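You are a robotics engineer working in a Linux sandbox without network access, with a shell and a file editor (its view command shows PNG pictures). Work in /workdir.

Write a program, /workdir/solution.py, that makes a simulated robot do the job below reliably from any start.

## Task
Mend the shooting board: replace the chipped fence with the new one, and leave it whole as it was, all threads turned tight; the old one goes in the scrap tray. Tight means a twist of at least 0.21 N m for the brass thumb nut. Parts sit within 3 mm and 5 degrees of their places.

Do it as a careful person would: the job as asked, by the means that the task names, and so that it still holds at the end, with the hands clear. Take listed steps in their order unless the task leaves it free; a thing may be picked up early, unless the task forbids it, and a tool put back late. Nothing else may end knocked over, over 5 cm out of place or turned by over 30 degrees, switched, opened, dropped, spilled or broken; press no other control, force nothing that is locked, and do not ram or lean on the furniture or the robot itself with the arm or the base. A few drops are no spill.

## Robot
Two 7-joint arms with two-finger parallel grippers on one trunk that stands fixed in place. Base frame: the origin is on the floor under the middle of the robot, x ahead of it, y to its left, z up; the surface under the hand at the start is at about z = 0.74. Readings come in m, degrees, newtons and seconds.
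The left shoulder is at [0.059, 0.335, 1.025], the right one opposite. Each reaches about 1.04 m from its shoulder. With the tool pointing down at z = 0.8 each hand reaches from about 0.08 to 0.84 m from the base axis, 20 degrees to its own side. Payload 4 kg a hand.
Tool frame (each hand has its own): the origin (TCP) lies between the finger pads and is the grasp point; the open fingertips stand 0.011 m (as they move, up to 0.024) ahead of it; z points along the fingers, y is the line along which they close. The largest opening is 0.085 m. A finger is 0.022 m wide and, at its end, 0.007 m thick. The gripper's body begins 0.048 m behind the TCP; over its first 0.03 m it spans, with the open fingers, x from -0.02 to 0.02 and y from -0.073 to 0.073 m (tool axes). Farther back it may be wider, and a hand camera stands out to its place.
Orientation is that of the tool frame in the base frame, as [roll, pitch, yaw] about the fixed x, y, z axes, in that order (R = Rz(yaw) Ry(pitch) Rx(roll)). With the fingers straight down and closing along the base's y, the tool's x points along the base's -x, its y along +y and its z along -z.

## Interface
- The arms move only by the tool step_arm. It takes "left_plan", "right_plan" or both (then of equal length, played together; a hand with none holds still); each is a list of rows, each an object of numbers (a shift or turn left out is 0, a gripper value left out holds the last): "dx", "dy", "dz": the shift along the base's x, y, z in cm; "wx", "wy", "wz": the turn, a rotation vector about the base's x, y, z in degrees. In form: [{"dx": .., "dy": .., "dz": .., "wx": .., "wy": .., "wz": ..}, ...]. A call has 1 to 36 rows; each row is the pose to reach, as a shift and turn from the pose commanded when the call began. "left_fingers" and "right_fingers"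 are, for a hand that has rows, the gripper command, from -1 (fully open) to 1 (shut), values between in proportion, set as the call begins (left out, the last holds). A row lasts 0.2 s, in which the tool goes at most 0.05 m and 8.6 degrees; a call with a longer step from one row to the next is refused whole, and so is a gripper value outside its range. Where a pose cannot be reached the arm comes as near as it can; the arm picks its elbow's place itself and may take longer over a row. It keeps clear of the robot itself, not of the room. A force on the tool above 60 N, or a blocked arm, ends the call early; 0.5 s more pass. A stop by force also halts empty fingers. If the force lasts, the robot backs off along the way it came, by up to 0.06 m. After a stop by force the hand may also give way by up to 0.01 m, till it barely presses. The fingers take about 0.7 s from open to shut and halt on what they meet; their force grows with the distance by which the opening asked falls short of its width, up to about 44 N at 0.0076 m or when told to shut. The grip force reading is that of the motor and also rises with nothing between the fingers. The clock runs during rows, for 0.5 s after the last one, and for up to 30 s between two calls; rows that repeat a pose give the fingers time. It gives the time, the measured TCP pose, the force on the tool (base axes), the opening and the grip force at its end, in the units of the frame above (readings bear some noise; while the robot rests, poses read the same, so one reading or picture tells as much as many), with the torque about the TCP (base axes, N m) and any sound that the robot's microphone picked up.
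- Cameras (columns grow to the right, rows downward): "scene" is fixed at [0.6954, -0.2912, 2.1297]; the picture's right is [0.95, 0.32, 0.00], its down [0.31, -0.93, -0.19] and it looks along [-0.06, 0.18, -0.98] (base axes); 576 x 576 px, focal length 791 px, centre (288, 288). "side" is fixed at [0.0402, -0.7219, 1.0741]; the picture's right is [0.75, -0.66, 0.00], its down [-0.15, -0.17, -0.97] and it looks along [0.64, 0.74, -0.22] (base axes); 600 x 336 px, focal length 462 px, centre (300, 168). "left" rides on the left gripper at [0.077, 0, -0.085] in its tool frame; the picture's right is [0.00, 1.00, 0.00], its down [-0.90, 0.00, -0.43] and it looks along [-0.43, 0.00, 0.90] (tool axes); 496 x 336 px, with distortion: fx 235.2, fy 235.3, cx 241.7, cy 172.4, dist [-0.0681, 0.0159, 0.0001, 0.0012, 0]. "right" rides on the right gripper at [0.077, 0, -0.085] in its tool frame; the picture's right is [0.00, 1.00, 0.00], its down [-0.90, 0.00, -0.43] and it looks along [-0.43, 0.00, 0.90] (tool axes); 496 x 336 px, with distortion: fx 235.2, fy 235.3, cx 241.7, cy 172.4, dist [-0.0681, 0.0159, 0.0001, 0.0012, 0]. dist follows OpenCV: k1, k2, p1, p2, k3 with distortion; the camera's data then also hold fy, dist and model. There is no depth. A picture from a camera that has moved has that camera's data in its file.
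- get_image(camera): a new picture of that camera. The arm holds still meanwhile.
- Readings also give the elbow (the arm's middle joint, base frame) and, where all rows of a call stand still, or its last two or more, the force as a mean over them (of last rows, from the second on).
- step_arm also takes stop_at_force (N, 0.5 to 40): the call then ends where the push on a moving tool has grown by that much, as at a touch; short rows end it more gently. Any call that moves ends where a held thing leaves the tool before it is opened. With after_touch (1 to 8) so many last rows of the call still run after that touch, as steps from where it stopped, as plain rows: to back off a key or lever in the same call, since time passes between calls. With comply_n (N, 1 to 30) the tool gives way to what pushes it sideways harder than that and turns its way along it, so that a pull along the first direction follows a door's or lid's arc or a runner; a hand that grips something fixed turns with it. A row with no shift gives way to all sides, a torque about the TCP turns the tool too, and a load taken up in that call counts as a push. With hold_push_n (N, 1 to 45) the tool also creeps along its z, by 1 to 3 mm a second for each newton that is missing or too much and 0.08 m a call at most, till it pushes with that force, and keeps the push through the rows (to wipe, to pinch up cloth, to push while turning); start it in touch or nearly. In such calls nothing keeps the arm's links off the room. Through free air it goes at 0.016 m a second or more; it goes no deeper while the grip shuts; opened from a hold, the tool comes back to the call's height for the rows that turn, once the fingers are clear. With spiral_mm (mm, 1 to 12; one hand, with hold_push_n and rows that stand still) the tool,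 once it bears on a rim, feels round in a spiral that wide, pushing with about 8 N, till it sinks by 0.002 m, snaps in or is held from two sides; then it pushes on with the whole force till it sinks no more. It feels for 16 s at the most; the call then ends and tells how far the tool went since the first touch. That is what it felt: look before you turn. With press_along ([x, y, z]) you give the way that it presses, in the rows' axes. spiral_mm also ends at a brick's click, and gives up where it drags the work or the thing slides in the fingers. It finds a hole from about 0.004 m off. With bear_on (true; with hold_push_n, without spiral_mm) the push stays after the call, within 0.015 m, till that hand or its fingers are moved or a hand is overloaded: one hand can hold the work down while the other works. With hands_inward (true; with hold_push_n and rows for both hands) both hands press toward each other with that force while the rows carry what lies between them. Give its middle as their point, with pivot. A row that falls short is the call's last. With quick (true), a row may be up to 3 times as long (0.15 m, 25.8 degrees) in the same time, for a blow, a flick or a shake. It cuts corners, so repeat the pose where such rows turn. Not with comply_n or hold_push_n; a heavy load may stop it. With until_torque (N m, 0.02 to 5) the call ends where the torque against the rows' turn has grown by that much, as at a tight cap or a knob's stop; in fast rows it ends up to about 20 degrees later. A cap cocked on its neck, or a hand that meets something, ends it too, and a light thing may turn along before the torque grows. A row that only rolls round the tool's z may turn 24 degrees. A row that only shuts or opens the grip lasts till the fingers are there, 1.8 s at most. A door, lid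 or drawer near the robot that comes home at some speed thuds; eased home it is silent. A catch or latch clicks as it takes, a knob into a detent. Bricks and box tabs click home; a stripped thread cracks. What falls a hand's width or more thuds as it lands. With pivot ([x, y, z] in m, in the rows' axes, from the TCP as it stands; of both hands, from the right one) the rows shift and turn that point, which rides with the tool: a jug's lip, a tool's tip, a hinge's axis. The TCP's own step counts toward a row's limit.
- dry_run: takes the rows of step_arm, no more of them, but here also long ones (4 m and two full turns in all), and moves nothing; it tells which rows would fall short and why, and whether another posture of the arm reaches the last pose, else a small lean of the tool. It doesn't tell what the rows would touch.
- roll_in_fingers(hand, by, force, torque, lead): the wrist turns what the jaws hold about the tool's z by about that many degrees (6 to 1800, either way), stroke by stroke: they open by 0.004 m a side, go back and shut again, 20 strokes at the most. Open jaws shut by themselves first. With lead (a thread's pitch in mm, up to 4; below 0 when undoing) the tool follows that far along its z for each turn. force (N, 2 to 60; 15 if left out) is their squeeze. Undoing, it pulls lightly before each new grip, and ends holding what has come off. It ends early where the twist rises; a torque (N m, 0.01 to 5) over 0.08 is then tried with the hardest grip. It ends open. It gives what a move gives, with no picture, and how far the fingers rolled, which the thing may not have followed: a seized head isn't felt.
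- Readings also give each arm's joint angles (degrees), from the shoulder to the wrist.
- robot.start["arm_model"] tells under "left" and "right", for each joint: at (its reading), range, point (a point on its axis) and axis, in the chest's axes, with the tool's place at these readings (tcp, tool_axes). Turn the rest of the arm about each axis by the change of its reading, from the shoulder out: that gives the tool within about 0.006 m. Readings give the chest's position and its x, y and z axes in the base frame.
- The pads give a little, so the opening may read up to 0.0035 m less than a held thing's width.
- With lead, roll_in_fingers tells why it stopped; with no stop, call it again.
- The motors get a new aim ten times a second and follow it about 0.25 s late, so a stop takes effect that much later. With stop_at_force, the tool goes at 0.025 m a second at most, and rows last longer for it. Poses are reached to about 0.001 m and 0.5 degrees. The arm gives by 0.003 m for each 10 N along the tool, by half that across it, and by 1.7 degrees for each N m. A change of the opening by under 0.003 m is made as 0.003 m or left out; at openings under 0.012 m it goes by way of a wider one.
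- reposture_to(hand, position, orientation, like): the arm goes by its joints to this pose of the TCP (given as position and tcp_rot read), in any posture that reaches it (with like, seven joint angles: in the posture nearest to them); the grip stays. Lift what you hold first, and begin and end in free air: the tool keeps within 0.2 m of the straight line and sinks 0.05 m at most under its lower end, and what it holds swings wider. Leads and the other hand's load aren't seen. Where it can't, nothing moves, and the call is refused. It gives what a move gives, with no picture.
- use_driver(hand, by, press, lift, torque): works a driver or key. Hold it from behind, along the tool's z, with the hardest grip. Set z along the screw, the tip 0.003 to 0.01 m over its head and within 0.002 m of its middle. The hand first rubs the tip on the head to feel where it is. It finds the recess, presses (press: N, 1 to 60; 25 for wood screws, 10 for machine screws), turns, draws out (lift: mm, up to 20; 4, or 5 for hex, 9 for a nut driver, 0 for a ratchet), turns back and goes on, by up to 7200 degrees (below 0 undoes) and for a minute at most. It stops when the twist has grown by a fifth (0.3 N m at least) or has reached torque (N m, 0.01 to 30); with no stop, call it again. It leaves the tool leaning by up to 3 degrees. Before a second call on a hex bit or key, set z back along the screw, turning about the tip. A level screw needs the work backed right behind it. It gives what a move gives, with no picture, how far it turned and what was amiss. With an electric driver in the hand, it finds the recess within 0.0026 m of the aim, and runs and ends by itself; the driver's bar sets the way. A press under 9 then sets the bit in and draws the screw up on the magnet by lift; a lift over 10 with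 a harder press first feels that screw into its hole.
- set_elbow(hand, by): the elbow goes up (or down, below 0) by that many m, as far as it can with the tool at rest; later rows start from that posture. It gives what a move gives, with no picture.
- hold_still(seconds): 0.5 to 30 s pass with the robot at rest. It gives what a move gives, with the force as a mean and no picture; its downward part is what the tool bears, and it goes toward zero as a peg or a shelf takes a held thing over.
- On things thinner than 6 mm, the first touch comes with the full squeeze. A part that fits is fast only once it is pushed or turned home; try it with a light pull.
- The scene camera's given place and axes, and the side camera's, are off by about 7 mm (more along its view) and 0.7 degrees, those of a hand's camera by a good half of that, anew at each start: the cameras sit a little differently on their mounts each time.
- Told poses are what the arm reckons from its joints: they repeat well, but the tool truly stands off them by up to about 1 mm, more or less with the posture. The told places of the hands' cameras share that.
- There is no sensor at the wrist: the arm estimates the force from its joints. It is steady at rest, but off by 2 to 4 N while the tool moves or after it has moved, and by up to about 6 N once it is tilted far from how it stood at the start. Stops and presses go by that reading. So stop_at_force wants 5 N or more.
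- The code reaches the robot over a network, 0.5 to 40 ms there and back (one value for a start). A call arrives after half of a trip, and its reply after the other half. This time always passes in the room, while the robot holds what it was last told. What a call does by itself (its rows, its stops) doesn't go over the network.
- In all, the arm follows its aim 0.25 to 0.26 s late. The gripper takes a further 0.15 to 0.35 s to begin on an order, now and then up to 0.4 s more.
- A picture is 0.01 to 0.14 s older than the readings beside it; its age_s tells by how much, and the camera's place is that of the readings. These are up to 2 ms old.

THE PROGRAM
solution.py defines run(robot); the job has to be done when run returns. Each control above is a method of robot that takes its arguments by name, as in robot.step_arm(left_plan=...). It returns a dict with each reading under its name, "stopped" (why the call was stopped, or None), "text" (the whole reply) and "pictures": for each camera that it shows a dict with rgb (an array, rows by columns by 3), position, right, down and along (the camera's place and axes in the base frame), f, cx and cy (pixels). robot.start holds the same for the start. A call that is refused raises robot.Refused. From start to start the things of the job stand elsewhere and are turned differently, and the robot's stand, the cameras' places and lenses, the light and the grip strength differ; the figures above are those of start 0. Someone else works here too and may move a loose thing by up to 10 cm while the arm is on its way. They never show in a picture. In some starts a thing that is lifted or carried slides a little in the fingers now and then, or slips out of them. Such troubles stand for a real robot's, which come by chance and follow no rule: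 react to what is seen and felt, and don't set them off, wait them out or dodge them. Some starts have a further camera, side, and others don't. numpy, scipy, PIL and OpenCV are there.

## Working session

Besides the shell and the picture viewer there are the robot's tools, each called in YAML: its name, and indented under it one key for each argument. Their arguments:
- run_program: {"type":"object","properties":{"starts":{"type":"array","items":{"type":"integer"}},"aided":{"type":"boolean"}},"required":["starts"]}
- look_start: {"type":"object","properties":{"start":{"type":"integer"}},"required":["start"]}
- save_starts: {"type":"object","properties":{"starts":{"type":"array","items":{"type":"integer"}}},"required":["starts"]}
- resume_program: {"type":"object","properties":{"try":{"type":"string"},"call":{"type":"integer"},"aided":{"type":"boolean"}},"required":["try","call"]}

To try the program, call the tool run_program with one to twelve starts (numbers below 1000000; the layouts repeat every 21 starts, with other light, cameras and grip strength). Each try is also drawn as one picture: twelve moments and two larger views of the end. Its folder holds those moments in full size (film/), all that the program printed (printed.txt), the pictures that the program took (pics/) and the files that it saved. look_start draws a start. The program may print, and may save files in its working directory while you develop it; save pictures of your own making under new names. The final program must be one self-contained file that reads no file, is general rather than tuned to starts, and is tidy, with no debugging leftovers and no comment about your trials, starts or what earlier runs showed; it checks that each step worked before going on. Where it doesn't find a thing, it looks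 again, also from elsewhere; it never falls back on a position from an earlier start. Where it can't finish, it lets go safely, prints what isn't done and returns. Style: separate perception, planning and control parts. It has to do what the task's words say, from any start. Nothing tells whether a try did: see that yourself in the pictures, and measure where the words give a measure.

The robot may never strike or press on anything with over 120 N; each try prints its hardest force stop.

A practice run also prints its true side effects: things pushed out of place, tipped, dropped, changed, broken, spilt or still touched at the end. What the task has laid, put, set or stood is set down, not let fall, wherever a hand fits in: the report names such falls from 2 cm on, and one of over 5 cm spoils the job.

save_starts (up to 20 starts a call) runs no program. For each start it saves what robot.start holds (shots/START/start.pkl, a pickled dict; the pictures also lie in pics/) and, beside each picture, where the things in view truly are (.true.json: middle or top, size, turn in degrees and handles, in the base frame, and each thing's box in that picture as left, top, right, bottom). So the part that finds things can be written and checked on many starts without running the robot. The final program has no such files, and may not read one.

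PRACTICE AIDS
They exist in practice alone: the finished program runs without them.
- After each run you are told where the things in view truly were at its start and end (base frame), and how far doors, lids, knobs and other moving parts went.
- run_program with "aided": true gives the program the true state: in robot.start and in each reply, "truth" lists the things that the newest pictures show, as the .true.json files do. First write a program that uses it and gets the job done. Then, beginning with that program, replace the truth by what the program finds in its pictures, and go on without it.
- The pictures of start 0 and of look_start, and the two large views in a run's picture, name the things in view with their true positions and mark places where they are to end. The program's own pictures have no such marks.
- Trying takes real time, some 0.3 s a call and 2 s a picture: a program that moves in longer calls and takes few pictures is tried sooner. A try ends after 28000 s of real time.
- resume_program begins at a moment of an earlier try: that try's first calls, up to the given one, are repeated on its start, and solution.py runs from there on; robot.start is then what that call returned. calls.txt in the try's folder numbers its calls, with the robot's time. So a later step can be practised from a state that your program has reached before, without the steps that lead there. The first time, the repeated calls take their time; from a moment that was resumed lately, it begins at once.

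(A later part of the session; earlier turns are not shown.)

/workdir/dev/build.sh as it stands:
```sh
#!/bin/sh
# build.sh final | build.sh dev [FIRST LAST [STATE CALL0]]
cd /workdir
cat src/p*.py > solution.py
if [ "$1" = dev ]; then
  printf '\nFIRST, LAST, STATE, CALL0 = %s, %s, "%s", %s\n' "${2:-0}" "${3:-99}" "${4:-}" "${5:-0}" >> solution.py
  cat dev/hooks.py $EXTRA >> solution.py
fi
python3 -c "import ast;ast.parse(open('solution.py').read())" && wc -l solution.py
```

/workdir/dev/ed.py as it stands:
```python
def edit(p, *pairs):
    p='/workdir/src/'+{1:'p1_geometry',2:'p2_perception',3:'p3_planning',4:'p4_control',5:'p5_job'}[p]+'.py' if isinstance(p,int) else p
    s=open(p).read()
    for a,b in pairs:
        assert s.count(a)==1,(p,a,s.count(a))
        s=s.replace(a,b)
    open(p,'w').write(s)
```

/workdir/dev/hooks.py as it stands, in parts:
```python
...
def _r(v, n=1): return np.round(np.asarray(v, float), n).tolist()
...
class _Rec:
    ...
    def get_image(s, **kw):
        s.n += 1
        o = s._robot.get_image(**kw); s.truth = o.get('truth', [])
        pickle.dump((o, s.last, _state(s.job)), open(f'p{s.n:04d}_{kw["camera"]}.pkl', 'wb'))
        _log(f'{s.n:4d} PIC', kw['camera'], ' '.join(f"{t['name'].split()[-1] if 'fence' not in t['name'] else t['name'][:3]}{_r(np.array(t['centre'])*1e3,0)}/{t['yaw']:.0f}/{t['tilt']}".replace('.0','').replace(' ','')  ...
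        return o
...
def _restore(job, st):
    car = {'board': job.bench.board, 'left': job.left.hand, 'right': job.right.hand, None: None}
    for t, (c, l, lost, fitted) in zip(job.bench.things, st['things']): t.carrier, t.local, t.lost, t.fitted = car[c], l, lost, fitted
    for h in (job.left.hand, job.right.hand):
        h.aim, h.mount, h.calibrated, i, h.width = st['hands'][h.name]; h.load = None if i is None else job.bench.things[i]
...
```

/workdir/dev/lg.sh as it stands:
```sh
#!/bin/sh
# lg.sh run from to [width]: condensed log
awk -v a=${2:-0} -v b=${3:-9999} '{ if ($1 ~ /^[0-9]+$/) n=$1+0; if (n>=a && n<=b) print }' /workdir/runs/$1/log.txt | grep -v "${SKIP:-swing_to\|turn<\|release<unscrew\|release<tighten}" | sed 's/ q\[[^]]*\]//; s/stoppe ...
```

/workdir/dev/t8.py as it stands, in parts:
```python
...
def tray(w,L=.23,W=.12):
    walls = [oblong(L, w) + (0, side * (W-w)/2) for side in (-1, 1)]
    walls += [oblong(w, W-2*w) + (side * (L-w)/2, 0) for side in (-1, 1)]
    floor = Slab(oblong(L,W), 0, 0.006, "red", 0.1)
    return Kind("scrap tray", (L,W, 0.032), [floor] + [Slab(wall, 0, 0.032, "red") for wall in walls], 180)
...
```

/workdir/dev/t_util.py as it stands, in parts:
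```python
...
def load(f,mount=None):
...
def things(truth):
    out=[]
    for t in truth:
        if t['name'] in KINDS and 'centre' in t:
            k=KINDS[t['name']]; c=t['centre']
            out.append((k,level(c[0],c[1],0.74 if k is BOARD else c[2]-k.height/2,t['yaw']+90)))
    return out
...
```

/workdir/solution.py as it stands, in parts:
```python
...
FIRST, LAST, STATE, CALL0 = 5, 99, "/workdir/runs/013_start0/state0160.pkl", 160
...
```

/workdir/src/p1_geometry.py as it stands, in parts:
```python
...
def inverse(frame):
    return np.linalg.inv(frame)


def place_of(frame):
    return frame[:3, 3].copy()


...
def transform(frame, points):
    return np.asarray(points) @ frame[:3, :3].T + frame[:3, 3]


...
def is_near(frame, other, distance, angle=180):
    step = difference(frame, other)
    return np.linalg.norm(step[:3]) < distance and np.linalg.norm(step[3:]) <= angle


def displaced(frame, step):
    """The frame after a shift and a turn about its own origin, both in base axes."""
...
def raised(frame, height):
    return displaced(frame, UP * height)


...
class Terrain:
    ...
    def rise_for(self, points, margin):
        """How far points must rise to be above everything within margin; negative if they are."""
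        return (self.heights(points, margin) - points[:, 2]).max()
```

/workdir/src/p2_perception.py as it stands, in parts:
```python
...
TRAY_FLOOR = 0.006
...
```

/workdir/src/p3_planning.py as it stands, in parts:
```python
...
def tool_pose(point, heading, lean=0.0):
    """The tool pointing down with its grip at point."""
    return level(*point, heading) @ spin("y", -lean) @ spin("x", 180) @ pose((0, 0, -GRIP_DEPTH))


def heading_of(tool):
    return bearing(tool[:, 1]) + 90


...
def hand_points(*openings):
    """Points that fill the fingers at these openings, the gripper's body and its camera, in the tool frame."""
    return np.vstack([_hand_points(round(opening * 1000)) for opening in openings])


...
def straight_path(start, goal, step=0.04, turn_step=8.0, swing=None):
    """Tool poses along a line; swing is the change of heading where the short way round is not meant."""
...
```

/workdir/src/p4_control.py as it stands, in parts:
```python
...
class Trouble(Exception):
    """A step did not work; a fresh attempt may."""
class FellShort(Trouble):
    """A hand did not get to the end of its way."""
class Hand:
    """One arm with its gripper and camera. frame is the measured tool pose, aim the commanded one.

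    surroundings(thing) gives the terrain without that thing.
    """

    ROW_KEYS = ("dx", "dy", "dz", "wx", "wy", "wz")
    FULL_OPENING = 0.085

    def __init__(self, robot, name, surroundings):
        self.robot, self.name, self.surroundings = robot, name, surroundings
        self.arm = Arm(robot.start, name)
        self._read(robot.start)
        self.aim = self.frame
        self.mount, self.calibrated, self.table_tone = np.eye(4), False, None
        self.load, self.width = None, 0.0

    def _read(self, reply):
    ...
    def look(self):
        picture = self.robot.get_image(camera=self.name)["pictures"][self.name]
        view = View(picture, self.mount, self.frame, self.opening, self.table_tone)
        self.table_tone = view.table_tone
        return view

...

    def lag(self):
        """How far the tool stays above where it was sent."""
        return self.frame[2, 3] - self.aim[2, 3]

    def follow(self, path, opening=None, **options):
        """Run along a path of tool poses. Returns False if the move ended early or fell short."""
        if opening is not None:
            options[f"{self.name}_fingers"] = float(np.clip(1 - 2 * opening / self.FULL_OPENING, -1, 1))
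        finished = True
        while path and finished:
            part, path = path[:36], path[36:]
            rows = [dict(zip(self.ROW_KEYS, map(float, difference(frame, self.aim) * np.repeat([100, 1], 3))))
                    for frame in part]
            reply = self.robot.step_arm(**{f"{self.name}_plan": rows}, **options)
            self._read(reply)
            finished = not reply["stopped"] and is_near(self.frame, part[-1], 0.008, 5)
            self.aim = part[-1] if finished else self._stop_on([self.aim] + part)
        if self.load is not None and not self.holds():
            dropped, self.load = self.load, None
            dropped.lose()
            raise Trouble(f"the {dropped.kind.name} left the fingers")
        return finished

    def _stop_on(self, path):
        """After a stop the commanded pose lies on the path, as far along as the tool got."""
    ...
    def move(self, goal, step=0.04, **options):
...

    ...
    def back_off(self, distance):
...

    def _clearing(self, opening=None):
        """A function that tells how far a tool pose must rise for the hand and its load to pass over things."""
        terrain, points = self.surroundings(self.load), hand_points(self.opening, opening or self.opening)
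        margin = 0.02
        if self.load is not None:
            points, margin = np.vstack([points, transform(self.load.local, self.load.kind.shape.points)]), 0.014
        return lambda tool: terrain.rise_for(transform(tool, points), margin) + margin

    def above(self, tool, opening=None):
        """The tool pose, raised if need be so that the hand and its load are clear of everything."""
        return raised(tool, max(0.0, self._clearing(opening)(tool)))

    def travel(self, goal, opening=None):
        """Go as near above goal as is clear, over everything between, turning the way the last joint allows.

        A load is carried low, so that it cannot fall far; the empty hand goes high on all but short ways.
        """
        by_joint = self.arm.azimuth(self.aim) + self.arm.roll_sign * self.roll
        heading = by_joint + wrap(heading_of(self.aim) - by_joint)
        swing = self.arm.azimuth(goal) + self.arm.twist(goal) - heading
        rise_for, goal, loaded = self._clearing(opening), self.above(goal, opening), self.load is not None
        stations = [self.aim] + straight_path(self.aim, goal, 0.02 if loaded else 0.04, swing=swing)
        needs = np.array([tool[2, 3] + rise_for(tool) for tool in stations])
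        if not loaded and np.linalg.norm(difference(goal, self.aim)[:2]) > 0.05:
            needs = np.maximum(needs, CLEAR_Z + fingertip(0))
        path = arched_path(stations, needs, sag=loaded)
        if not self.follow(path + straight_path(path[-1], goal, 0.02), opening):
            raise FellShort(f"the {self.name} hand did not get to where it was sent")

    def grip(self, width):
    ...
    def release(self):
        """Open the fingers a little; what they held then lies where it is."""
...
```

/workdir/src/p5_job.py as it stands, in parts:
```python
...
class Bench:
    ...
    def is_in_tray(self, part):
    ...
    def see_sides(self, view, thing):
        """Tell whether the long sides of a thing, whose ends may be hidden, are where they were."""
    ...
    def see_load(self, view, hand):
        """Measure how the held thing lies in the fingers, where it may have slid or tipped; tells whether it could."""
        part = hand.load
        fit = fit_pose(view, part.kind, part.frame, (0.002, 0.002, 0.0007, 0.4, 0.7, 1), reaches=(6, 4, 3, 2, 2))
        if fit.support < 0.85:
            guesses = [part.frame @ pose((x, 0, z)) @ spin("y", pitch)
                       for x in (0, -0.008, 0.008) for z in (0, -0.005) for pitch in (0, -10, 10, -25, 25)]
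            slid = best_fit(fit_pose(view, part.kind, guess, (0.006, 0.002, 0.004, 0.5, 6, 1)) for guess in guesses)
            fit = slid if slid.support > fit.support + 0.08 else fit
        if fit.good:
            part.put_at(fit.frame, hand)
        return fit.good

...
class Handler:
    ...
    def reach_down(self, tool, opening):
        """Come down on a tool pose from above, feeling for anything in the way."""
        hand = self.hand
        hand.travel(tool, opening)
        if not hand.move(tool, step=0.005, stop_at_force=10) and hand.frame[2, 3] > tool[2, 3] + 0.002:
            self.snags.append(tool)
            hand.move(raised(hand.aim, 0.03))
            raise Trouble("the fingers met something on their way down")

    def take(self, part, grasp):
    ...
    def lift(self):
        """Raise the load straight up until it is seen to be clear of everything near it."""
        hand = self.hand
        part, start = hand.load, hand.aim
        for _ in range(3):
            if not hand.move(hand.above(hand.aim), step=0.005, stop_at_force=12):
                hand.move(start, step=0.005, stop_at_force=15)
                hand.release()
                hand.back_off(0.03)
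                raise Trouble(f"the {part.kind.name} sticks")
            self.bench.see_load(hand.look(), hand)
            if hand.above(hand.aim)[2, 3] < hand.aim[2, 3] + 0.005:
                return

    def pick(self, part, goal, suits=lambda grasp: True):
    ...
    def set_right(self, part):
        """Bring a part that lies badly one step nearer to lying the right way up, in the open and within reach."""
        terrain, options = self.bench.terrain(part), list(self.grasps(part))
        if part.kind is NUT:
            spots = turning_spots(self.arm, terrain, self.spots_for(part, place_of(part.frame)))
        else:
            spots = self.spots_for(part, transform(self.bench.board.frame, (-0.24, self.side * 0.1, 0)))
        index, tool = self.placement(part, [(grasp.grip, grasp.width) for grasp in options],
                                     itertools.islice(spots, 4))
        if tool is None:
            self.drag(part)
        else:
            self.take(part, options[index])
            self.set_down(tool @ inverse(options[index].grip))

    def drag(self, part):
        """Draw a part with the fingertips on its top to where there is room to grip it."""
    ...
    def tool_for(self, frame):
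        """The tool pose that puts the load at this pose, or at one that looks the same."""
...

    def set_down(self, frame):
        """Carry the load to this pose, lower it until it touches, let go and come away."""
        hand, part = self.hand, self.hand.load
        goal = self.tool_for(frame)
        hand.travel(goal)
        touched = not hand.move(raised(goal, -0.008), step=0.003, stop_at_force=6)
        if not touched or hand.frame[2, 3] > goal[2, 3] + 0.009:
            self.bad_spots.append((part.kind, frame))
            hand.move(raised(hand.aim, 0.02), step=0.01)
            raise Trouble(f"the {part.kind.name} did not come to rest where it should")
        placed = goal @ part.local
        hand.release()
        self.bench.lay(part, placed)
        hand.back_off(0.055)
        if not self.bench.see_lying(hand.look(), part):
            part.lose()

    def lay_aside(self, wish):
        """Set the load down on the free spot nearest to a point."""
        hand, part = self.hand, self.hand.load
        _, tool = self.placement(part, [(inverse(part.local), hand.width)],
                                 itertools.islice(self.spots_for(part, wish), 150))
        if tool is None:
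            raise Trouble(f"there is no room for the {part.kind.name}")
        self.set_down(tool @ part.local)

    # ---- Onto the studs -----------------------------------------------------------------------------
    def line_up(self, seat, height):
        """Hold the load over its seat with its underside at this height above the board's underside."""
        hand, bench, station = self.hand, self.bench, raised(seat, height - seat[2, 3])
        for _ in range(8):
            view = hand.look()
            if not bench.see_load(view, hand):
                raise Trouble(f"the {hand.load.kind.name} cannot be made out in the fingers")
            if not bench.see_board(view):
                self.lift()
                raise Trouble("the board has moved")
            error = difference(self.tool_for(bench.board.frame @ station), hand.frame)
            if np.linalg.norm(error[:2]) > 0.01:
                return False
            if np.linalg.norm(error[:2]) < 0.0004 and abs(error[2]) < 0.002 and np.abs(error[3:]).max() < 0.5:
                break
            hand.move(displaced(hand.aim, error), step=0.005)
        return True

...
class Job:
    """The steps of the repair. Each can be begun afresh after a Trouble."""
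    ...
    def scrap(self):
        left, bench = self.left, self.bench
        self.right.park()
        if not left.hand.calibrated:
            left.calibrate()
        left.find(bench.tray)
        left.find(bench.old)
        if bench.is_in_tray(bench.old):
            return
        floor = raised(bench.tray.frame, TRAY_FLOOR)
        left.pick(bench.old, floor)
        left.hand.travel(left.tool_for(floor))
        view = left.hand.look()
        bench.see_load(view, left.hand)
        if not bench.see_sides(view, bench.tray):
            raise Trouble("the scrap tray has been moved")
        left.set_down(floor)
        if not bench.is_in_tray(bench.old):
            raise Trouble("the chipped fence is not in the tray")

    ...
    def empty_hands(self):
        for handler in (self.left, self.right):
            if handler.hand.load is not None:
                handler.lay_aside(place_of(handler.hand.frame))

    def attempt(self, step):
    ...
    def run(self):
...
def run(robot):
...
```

View /workdir/runs/015_start0/film.png

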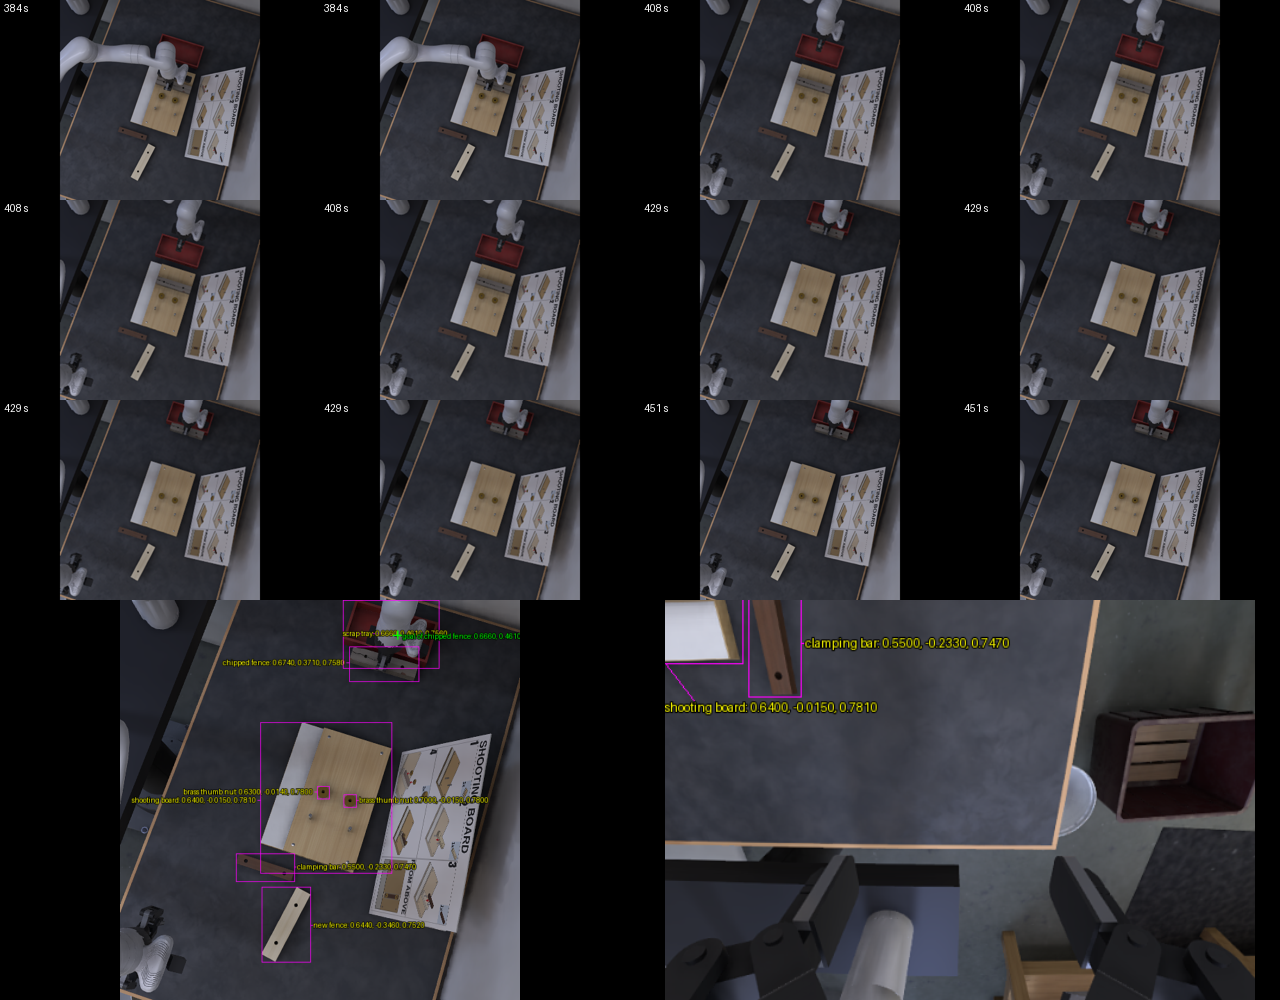

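```bash
cd /workdir && dev/lg.sh 015_start0 193 210 170 | head -24; cat > dev/t10.py <<'EOF'
import pickle,glob,numpy as np,os,sys
os.chdir('/tmp')
src=''.join(open(f).read() for f in sorted(glob.glob('/workdir/src/p*.py')))+'\nFIRST,LAST,STATE,CALL0=0,99,"",0\n'+open('/workdir/dev/hooks.py').read()
exec(compile(src,'core','exec'))
class Fake:
    Refused=RuntimeError
    def __init__(s,start): s.start=start; s.n=0; s.last=start
def job_at(run,n):
    o,L,st=pickle.load(open(glob.glob(f'/workdir/runs/{run}/p{int(n):04d}_*.pkl')[0],'rb'))
    start=dict(pickle.load(open('/workdir/shots/0/start.pkl','rb'))); start.update({k:v for k,v in L.items() if k!='arm_model'})
    job=Job(Fake(start)); _restore(job,st); return job,o
EOF
cat > dev/t11.py <<'EOF'
exec(open('/workdir/dev/t10.py').read())
job,o=job_at('015_start0',180)
h=job.left.hand
def fol(path,opening=None):
    for p in path: print(_r(place_of(p)*1e3),round(heading_of(p)))
    return True
h.follow=fol
h.travel(job.left.tool_for(raised(job.bench.tray.frame,0.006)))
EOF
python3 dev/t11.py
```

```text
 193 437s l travel<set_down<lay_aside n3 p[672.5,369.0,794.8] h-0 e[0.0,0.0,0.0,0.0,0.0,0.0] F[2.3,0.0,2.4] Tz-0.05 o38.0/44  STOP2 the force on the tool passed its limit
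 194 438s l travel<set_down<lay_aside n3 p[673.3,368.6,793.9] h0 e[0.8,-0.4,0.2,1.1,1.8,0.2] F[-3.6,2.2,22.0] Tz-0.06 o38.0/44  
 195 439s l travel<set_down<lay_aside n3 p[674.0,368.2,793.1] h0 e[0.0,0.0,0.0,0.0,0.0,0.0] F[-13.5,0.7,42.9] Tz0.17 o38.0/44  
 196 441s l travel<set_down<lay_aside n3 p[675.8,370.2,791.8] h0 e[1.8,2.0,-0.2,0.7,-0.5,0.1] F[1.0,1.4,0.5] Tz-0.1 o38.0/43  STOP3 the force on the tool passed its limit
 197 442s l travel<set_down<lay_aside n3 p[677.1,369.1,787.8] h0 e[0.0,0.0,0.0,0.0,0.0,0.0] F[-4.8,0.6,12.3] Tz0.09 o38.0/44  
 198 443s l travel<set_down<lay_aside n3 p[677.5,369.1,787.6] h0 e[0.4,0.0,0.2,0.1,0.1,0.0] F[-9.1,1.2,24.0] Tz0.27 o38.0/43  
 199 445s l travel<set_down<lay_aside n3 p[677.7,369.4,788.0] h-0 e[0.6,0.3,0.6,-0.4,0.4,-0.1] F[-13.9,0.2,35.5] Tz0.49 o38.0/44  
 200 446s l travel<set_down<lay_aside n3 p[678.5,369.1,787.9] h-0 e[1.4,0.0,0.5,-0.6,0.5,-0.1] F[-18.2,0.2,47.0] Tz0.5 o38.0/44  
 201 447s l travel<set_down<lay_aside n3 p[680.1,368.9,787.9] h-0 e[0.0,0.0,0.0,0.0,0.0,0.0] F[-1.7,0.8,3.0] Tz-0.12 o38.0/44  STOP3 the force on the tool passed its limi
 202 449s l travel<set_down<lay_aside n3 p[671.4,369.4,787.9] h-1 e[0.0,0.0,0.0,0.0,0.0,0.0] F[5.4,1.3,11.8] Tz-0.37 o38.0/44  
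 203 450s l travel<set_down<lay_aside n3 p[671.8,369.3,787.7] h0 e[0.4,-0.1,0.1,0.2,0.7,0.8] F[3.1,2.1,23.1] Tz-0.43 o38.0/44  
 204 451s l travel<set_down<lay_aside n3 p[672.4,369.4,787.5] h0 e[1.0,0.0,-0.1,0.3,1.6,1.3] F[-0.4,2.2,35.3] Tz-0.19 o38.0/44  
[665.9, 74.4, 812.4] -1
[663.4, 93.5, 812.3] -1
[660.9, 112.6, 812.3] -1
[658.4, 131.7, 812.3] -1
[655.9, 150.8, 812.2] -1
[653.5, 169.8, 812.2] -1
[651.0, 188.9, 812.1] -1
[648.5, 208.0, 812.1] -1
[646.0, 227.1, 812.1] -1
[643.5, 246.2, 808.8] -1
[643.5, 246.2, 797.4] -1
[643.5, 246.2, 786.0] -1
```

```bash
cd /workdir && cat > dev/x_look.py <<'EOF'
def special(job):
    R=job.robot
    for c in ('left','scene','side'):
        try: o=R.get_image(camera=c)
        except R.Refused: continue
        print([t for t in o['truth'] if 'chipped' in t['name'] or 'tray' in t['name']])
EOF
EXTRA=dev/x_look.py dev/build.sh dev 5 99 /workdir/runs/015_start0/state0181.pkl 181
```

```text
1683 solution.py
```

resume_program:
  try: "015_start0"
  call: 181
  aided: true

```text
start 0: the program crashed; ended at 420 s after 0 calls; force stops 0; side effects: shoot worn is still touched; picture: runs/016_start0/film.png
truly, at the start (base frame, m): new fence middle [0.644, -0.346, 0.752], turned -10.0 degrees; clamping bar middle [0.67, -0.085, 0.803], turned -90.0 degrees; brass thumb nut middle [0.62, -0.085, 0.818], turned -90.0 degrees; brass thumb nut middle [0.72, -0.085, 0.818], turned -90.0 degrees; chipped fence middle [0.67, -0.085, 0.784], turned -90.0 degrees; scrap tray top [0.645, 0.247, 0.746], turned -90.0 degrees; scrap tray middle [0.645, 0.247, 0.756], turned -90.0 degrees; shooting board middle [0.64, -0.015, 0.781], turned -90.0 degrees
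truly, at the end (base frame, m): new fence middle [0.644, -0.346, 0.752], turned -10.0 degrees; clamping bar middle [0.55, -0.233, 0.747], turned -90.0 degrees; brass thumb nut middle [0.63, -0.014, 0.78], turned 45.0 degrees; brass thumb nut middle [0.7, -0.015, 0.78], turned 72.0 degrees; chipped fence middle [0.645, 0.246, 0.771], turned -90.0 degrees; scrap tray middle [0.645, 0.247, 0.756], turned -90.0 degrees; shooting board middle [0.64, -0.015, 0.781], turned -90.0 degrees; shooting board leaflet middle [0.905, -0.043, 0.873], turned -85.0 degrees
Traceback (most recent call last):
  File "solution.py", line 1673, in run
    if STATE: _restore(job, pickle.load(open(STATE, 'rb')) if 'state' in STATE else pickle.load(open(STATE, 'rb'))[2])
                                        ~~~~^^^^^^^^^^^^^
FileNotFoundError: [Errno 2] No such file or directory: '/workdir/runs/015_start0/state0181.pkl'
```

```bash
cd /workdir && cat > dev/x_short.py <<'EOF'
def special(job):
    R=job.robot; h=job.left.hand
    def show(): 
        t=R.last['text']; print('TEXT',t[:420].replace('\n',' | ')); print({k:v for k,v in R.last.items() if k in('stopped',)}, [k for k in R.last if not k.startswith(('left','right'))])
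    h.travel(tool_pose((0.51,-0.05,1.07),0,25)); show()
    try: h.travel(tool_pose((0.33,-0.1,1.07),0,25))
    except Trouble as e: print(e)
    show()
    h.move(raised(h.aim,0.01)); show()
    h.travel(tool_pose((0.45,0.25,0.80),0),0.0)
    h.move(tool_pose((0.45,0.25,0.76),0)); show()
    h.move(tool_pose((0.45,0.25,0.742),0),step=0.002); show()
    h.move(tool_pose((0.45,0.25,0.738),0),step=0.002); show()
    h.move(raised(h.aim,0.03)); show()
    h.move(tool_pose((0.90,0.25,0.9),0)); show()
    h.move(tool_pose((0.60,0.25,0.9),0)); show()
EOF
EXTRA=dev/x_short.py dev/build.sh dev 0 99
```

```text
1693 solution.py
```

run_program:
  starts: [0]
  aided: true

```text
start 0: the program ran to its end; ended at 24 s after 10 calls; force stops 0; side effects: none; picture: runs/017_start0/film.png
truly, at the start (base frame, m): new fence middle [0.644, -0.346, 0.752], turned -10.0 degrees; clamping bar middle [0.67, -0.085, 0.803], turned -90.0 degrees; brass thumb nut middle [0.62, -0.085, 0.818], turned -90.0 degrees; brass thumb nut middle [0.72, -0.085, 0.818], turned -90.0 degrees; chipped fence middle [0.67, -0.085, 0.784], turned -90.0 degrees; scrap tray top [0.645, 0.247, 0.746], turned -90.0 degrees; scrap tray middle [0.645, 0.247, 0.756], turned -90.0 degrees; shooting board middle [0.64, -0.015, 0.781], turned -90.0 degrees
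truly, at the end (base frame, m): new fence middle [0.644, -0.346, 0.752], turned -10.0 degrees; clamping bar middle [0.67, -0.085, 0.803], turned -90.0 degrees; brass thumb nut middle [0.62, -0.085, 0.818], turned -90.0 degrees; brass thumb nut middle [0.72, -0.085, 0.818], turned -90.0 degrees; chipped fence middle [0.67, -0.085, 0.784], turned -90.0 degrees; scrap tray top [0.645, 0.247, 0.746], turned -90.0 degrees; scrap tray middle [0.645, 0.247, 0.756], turned -90.0 degrees; shooting board middle [0.64, -0.015, 0.781], turned -90.0 degrees; shooting board leaflet middle [0.905, -0.043, 0.873], turned -85.0 degrees
 -13.5] | left_elbow: [0.3168, 0.2892, 1.3548] | right_position: [0.549, -0.3009, 0.9863] | right_tcp_rot: [-179.9, -0.1, -179.9] | right_force: [-0.9, 0.0, -0.7] | right_ft_torque: [0
{'stopped': None} ['stopped', 'text', 'time', 'chest position', 'chest axes', 'truth', 'pictures']
TEXT time: 17.3 | left_position: [0.45, 0.2499, 0.7633] | left_tcp_rot: [-180.0, 0.1, 0.0] | left_force: [-3.7, 3.1, 18.9] | left_ft_torque: [0.04, 0.33, -0.03] | left_opening: 0.0 | left_gripper_force: 34.0 | left_joint angles: [10.3, 38.3, -1.6, 115.6, 2.3, 26.2, -13.5] | left_elbow: [0.3181, 0.289, 1.3549] | right_position: [0.5489, -0.3009, 0.9864] | right_tcp_rot: [-179.9, -0.1, -179.9] | right_force: [-0.9, 0.0, -0.8] | right_ft_torque: [0
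{'stopped': None} ['stopped', 'text', 'time', 'chest position', 'chest axes', 'truth', 'pictures']
TEXT time: 18.2 | left_position: [0.4498, 0.2498, 0.7839] | left_tcp_rot: [-180.0, 0.0, 0.0] | left_force: [0.7, 0.7, -2.4] | left_ft_torque: [-0.1, 0.24, 0.0] | left_opening: 0.0 | left_gripper_force: 34.8 | left_joint angles: [10.2, 35.5, -1.7, 115.2, 2.1, 29.4, -13.4] | left_elbow: [0.301, 0.2919, 1.3669] | right_position: [0.5492, -0.3008, 0.9862] | right_tcp_rot: [-179.9, -0.1, -179.9] | right_force: [-1.5, 0.3, 0.1] | right_ft_torque: [-0.
{'stopped': None} ['stopped', 'text', 'time', 'chest position', 'chest axes', 'truth', 'pictures']
TEXT time: 21.4 | left_position: [0.7744, 0.2506, 0.8787] | left_tcp_rot: [-179.8, -0.5, 0.0] | left_force: [1.3, 1.4, 0.1] | left_ft_torque: [-0.35, 0.42, -0.16] | left_opening: 0.0 | left_gripper_force: 34.1 | left_joint angles: [6.4, 76.0, 1.3, 2.5, -1.0, 101.0, -6.2] | left_elbow: [0.4659, 0.2901, 1.126] | left hand out of reach, approached as far as the arm can: row 9 (row 9: joint 4 at its end (1 is at the shoulder); short by 0.014 m
{'stopped': None} ['stopped', 'text', 'time', 'chest position', 'chest axes', 'truth', 'pictures']
TEXT time: 23.9 | left_position: [0.5989, 0.2504, 0.9157] | left_tcp_rot: [180.0, -0.5, -0.2] | left_force: [1.2, 0.4, 1.0] | left_ft_torque: [0.27, 0.49, -0.08] | left_opening: 0.0 | left_gripper_force: 34.8 | left_joint angles: [8.1, 37.7, -0.3, 77.3, 0.2, 64.6, -8.3] | left_elbow: [0.3151, 0.299, 1.3579] | right_position: [0.5492, -0.3007, 0.9861] | right_tcp_rot: [-179.9, -0.1, -179.9] | right_force: [-1.0, -0.1, -0.6] | right_ft_torque: [0.
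{'stopped': None} ['stopped', 'text', 'time', 'chest position', 'chest axes', 'truth', 'pictures']
sim 23.9 calls 10 real 20
```

```bash
cd /workdir && python3 - <<'EOF'
exec(open('dev/ed.py').read())
edit(4,
('''            finished = not reply["stopped"] and is_near(self.frame, part[-1], 0.008, 5)
            self.aim = part[-1] if finished else self._stop_on([self.aim] + part)
''','''            finished = not reply["stopped"] and is_near(self.frame, part[-1], 0.008, 5)
            held_back = not reply["stopped"] and self.presses()
            self.aim = part[-1] if finished or held_back else self._stop_on([self.aim] + part)
'''),
('''    def lag(self):''','''    def presses(self):
        return np.linalg.norm(self.force) > 8

    def lag(self):'''),
('''        """A function that tells how far a tool pose must rise for the hand and its load to pass over things."""
        terrain, points = self.surroundings(self.load), hand_points(self.opening, opening or self.opening)
        margin = 0.02
        if self.load is not None:
            points, margin = np.vstack([points, transform(self.load.local, self.load.kind.shape.points)]), 0.014
        return lambda tool: terrain.rise_for(transform(tool, points), margin) + margin
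''','''        """A function that tells how far a tool pose must rise for the hand and its load to pass over things.

        A long load gets more room, since an end of it may dip.
        """
        terrain, load = self.surroundings(self.load), self.load
        bodies = [(hand_points(self.opening, opening or self.opening), self.BERTH)]
        if load is not None:
            bodies.append((transform(load.local, load.kind.shape.points), self.BERTH + 0.1 * load.kind.length))
        return lambda tool: max(terrain.rise_for(transform(tool, points), self.BERTH) + room for points, room in bodies)
'''),
('''    FULL_OPENING = 0.085
''','''    FULL_OPENING = 0.085
    BERTH = 0.016
'''),
('''        if not self.follow(path + straight_path(path[-1], goal, 0.02), opening):
            raise FellShort(f"the {self.name} hand did not get to where it was sent")
''','''        if not self.follow(path + straight_path(path[-1], goal, 0.02), opening) or self.presses():
            raise FellShort(f"the {self.name} hand did not get to where it was sent")
        if not is_near(self.frame, goal, 0.0025, 1.5):
            self.aim = self.frame
            self.move(goal)
'''))
edit(5,
('''        for _ in range(3):
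            if not hand.move(hand.above(hand.aim), step=0.005, stop_at_force=12):
                hand.move(start, step=0.005, stop_at_force=15)
                hand.release()
                hand.back_off(0.03)
                raise Trouble(f"the {part.kind.name} sticks")
            self.bench.see_load(hand.look(), hand)
            if hand.above(hand.aim)[2, 3] < hand.aim[2, 3] + 0.005:
                return
''','''        for extra in (0, 0.01, 0.01):
            if not hand.move(hand.above(raised(hand.aim, extra)), step=0.005, stop_at_force=12):
                hand.move(start, step=0.005, stop_at_force=15)
                hand.release()
                hand.back_off(0.03)
                raise Trouble(f"the {part.kind.name} sticks")
            if self.bench.see_load(hand.look(), hand) and hand.above(hand.aim)[2, 3] < hand.aim[2, 3] + 0.005:
                return
'''),
('''        hand = self.hand
        part, start = hand.load, hand.aim
''','''        hand, part = self.hand, self.hand.load
        if hand.lag() > 0.002:
            hand.move(raised(hand.aim, hand.lag()))
        start = hand.aim
'''),
('''    def set_down(self, frame):
        """Carry the load to this pose, lower it until it touches, let go and come away."""
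        hand, part = self.hand, self.hand.load
        goal = self.tool_for(frame)
        hand.travel(goal)
        touched''','''    def carry_over(self, frame):
        """Bring the load over this pose, allowing for how it has slid in the fingers. Returns the last view."""
        hand = self.hand
        for _ in range(3):
            goal = self.tool_for(frame)
            hand.travel(goal)
            view = hand.look()
            if self.bench.see_load(view, hand) and is_near(self.tool_for(frame), goal, 0.003, 2):
                break
        return view

    def set_down(self, frame):
        """Lower the load from over this pose until it touches, let go and come away."""
        hand, part, goal = self.hand, self.hand.load, self.tool_for(frame)
        touched'''),
('''            self.take(part, options[index])
            self.set_down(tool @ inverse(options[index].grip))
''','''            self.take(part, options[index])
            self.carry_over(tool @ inverse(options[index].grip))
            self.set_down(tool @ inverse(options[index].grip))
'''),
('''        self.set_down(tool @ part.local)
''','''        frame = tool @ part.local
        self.carry_over(frame)
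        self.set_down(frame)
'''),
('''        left.hand.travel(left.tool_for(floor))
        view = left.hand.look()
        bench.see_load(view, left.hand)
        if not bench.see_sides(view, bench.tray):
''','''        if not bench.see_sides(left.carry_over(floor), bench.tray):
'''),
('''            hand.move(displaced(hand.aim, error), step=0.005)
''','''            hand.move(displaced(hand.aim, error), step=0.005, stop_at_force=8)
'''),
('''            if handler.hand.load is not None:
''','''            if handler.hand.load is not None:
                handler.lift()
'''),
('for z in (0, -0.005) for pitch','for z in (0, -0.008) for pitch'))
EOF
cat > dev/x_look.py <<'EOF'
def special(job):
    R=job.robot; h=job.left.hand
    h.aim=displaced(h.frame,np.array([0.6435,0.2462,0.786])-place_of(h.frame))
    job.bench.see_load(h.look(),h)
    job.left.lift()
    floor = raised(job.bench.tray.frame, TRAY_FLOOR)
    print(job.bench.see_sides(job.left.carry_over(floor), job.bench.tray))
    job.left.set_down(floor)
    print(job.bench.is_in_tray(job.bench.old))
    job._steps=job._steps[1:]
    job.run()
EOF
EXTRA=dev/x_look.py dev/build.sh dev 5 99 /workdir/runs/015_start0/p0180_left.pkl 181
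```

```text
1710 solution.py
```

resume_program:
  try: "015_start0"
  call: 181
  aided: true

```text
start 0: the program ran to its end; ended at 883 s after 295 calls; force stops 0; side effects: none; picture: runs/018_start0/film.png
truly, at the start (base frame, m): new fence middle [0.644, -0.346, 0.752], turned -10.0 degrees; clamping bar middle [0.67, -0.085, 0.803], turned -90.0 degrees; brass thumb nut middle [0.62, -0.085, 0.818], turned -90.0 degrees; brass thumb nut middle [0.72, -0.085, 0.818], turned -90.0 degrees; chipped fence middle [0.67, -0.085, 0.784], turned -90.0 degrees; scrap tray top [0.645, 0.247, 0.746], turned -90.0 degrees; scrap tray middle [0.645, 0.247, 0.756], turned -90.0 degrees; shooting board middle [0.64, -0.015, 0.781], turned -90.0 degrees
truly, at the end (base frame, m): new fence middle [0.669, -0.086, 0.784], turned -90.0 degrees; clamping bar middle [0.67, -0.086, 0.803], turned -90.0 degrees; brass thumb nut middle [0.62, -0.085, 0.818], turned 17.0 degrees; brass thumb nut middle [0.72, -0.086, 0.818], turned 42.0 degrees; chipped fence middle [0.645, 0.246, 0.758], turned -90.0 degrees; scrap tray top [0.645, 0.247, 0.746], turned -90.0 degrees; scrap tray middle [0.645, 0.247, 0.756], turned -90.0 degrees
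True
True
Trouble: the clamping bar does not sit in its place.
Trouble: the clamping bar does not sit in its place.
Trouble: the clamping bar does not sit in its place.
Trouble: the clamping bar does not sit in its place.
Trouble: the clamping bar does not sit in its place.
Trouble: the clamping bar does not sit in its place.
Trouble: the clamping bar does not sit in its place.
Trouble: the clamping bar does not sit in its place.
Not done: check the mended board.
sim 883.5 calls 476 real 627
```

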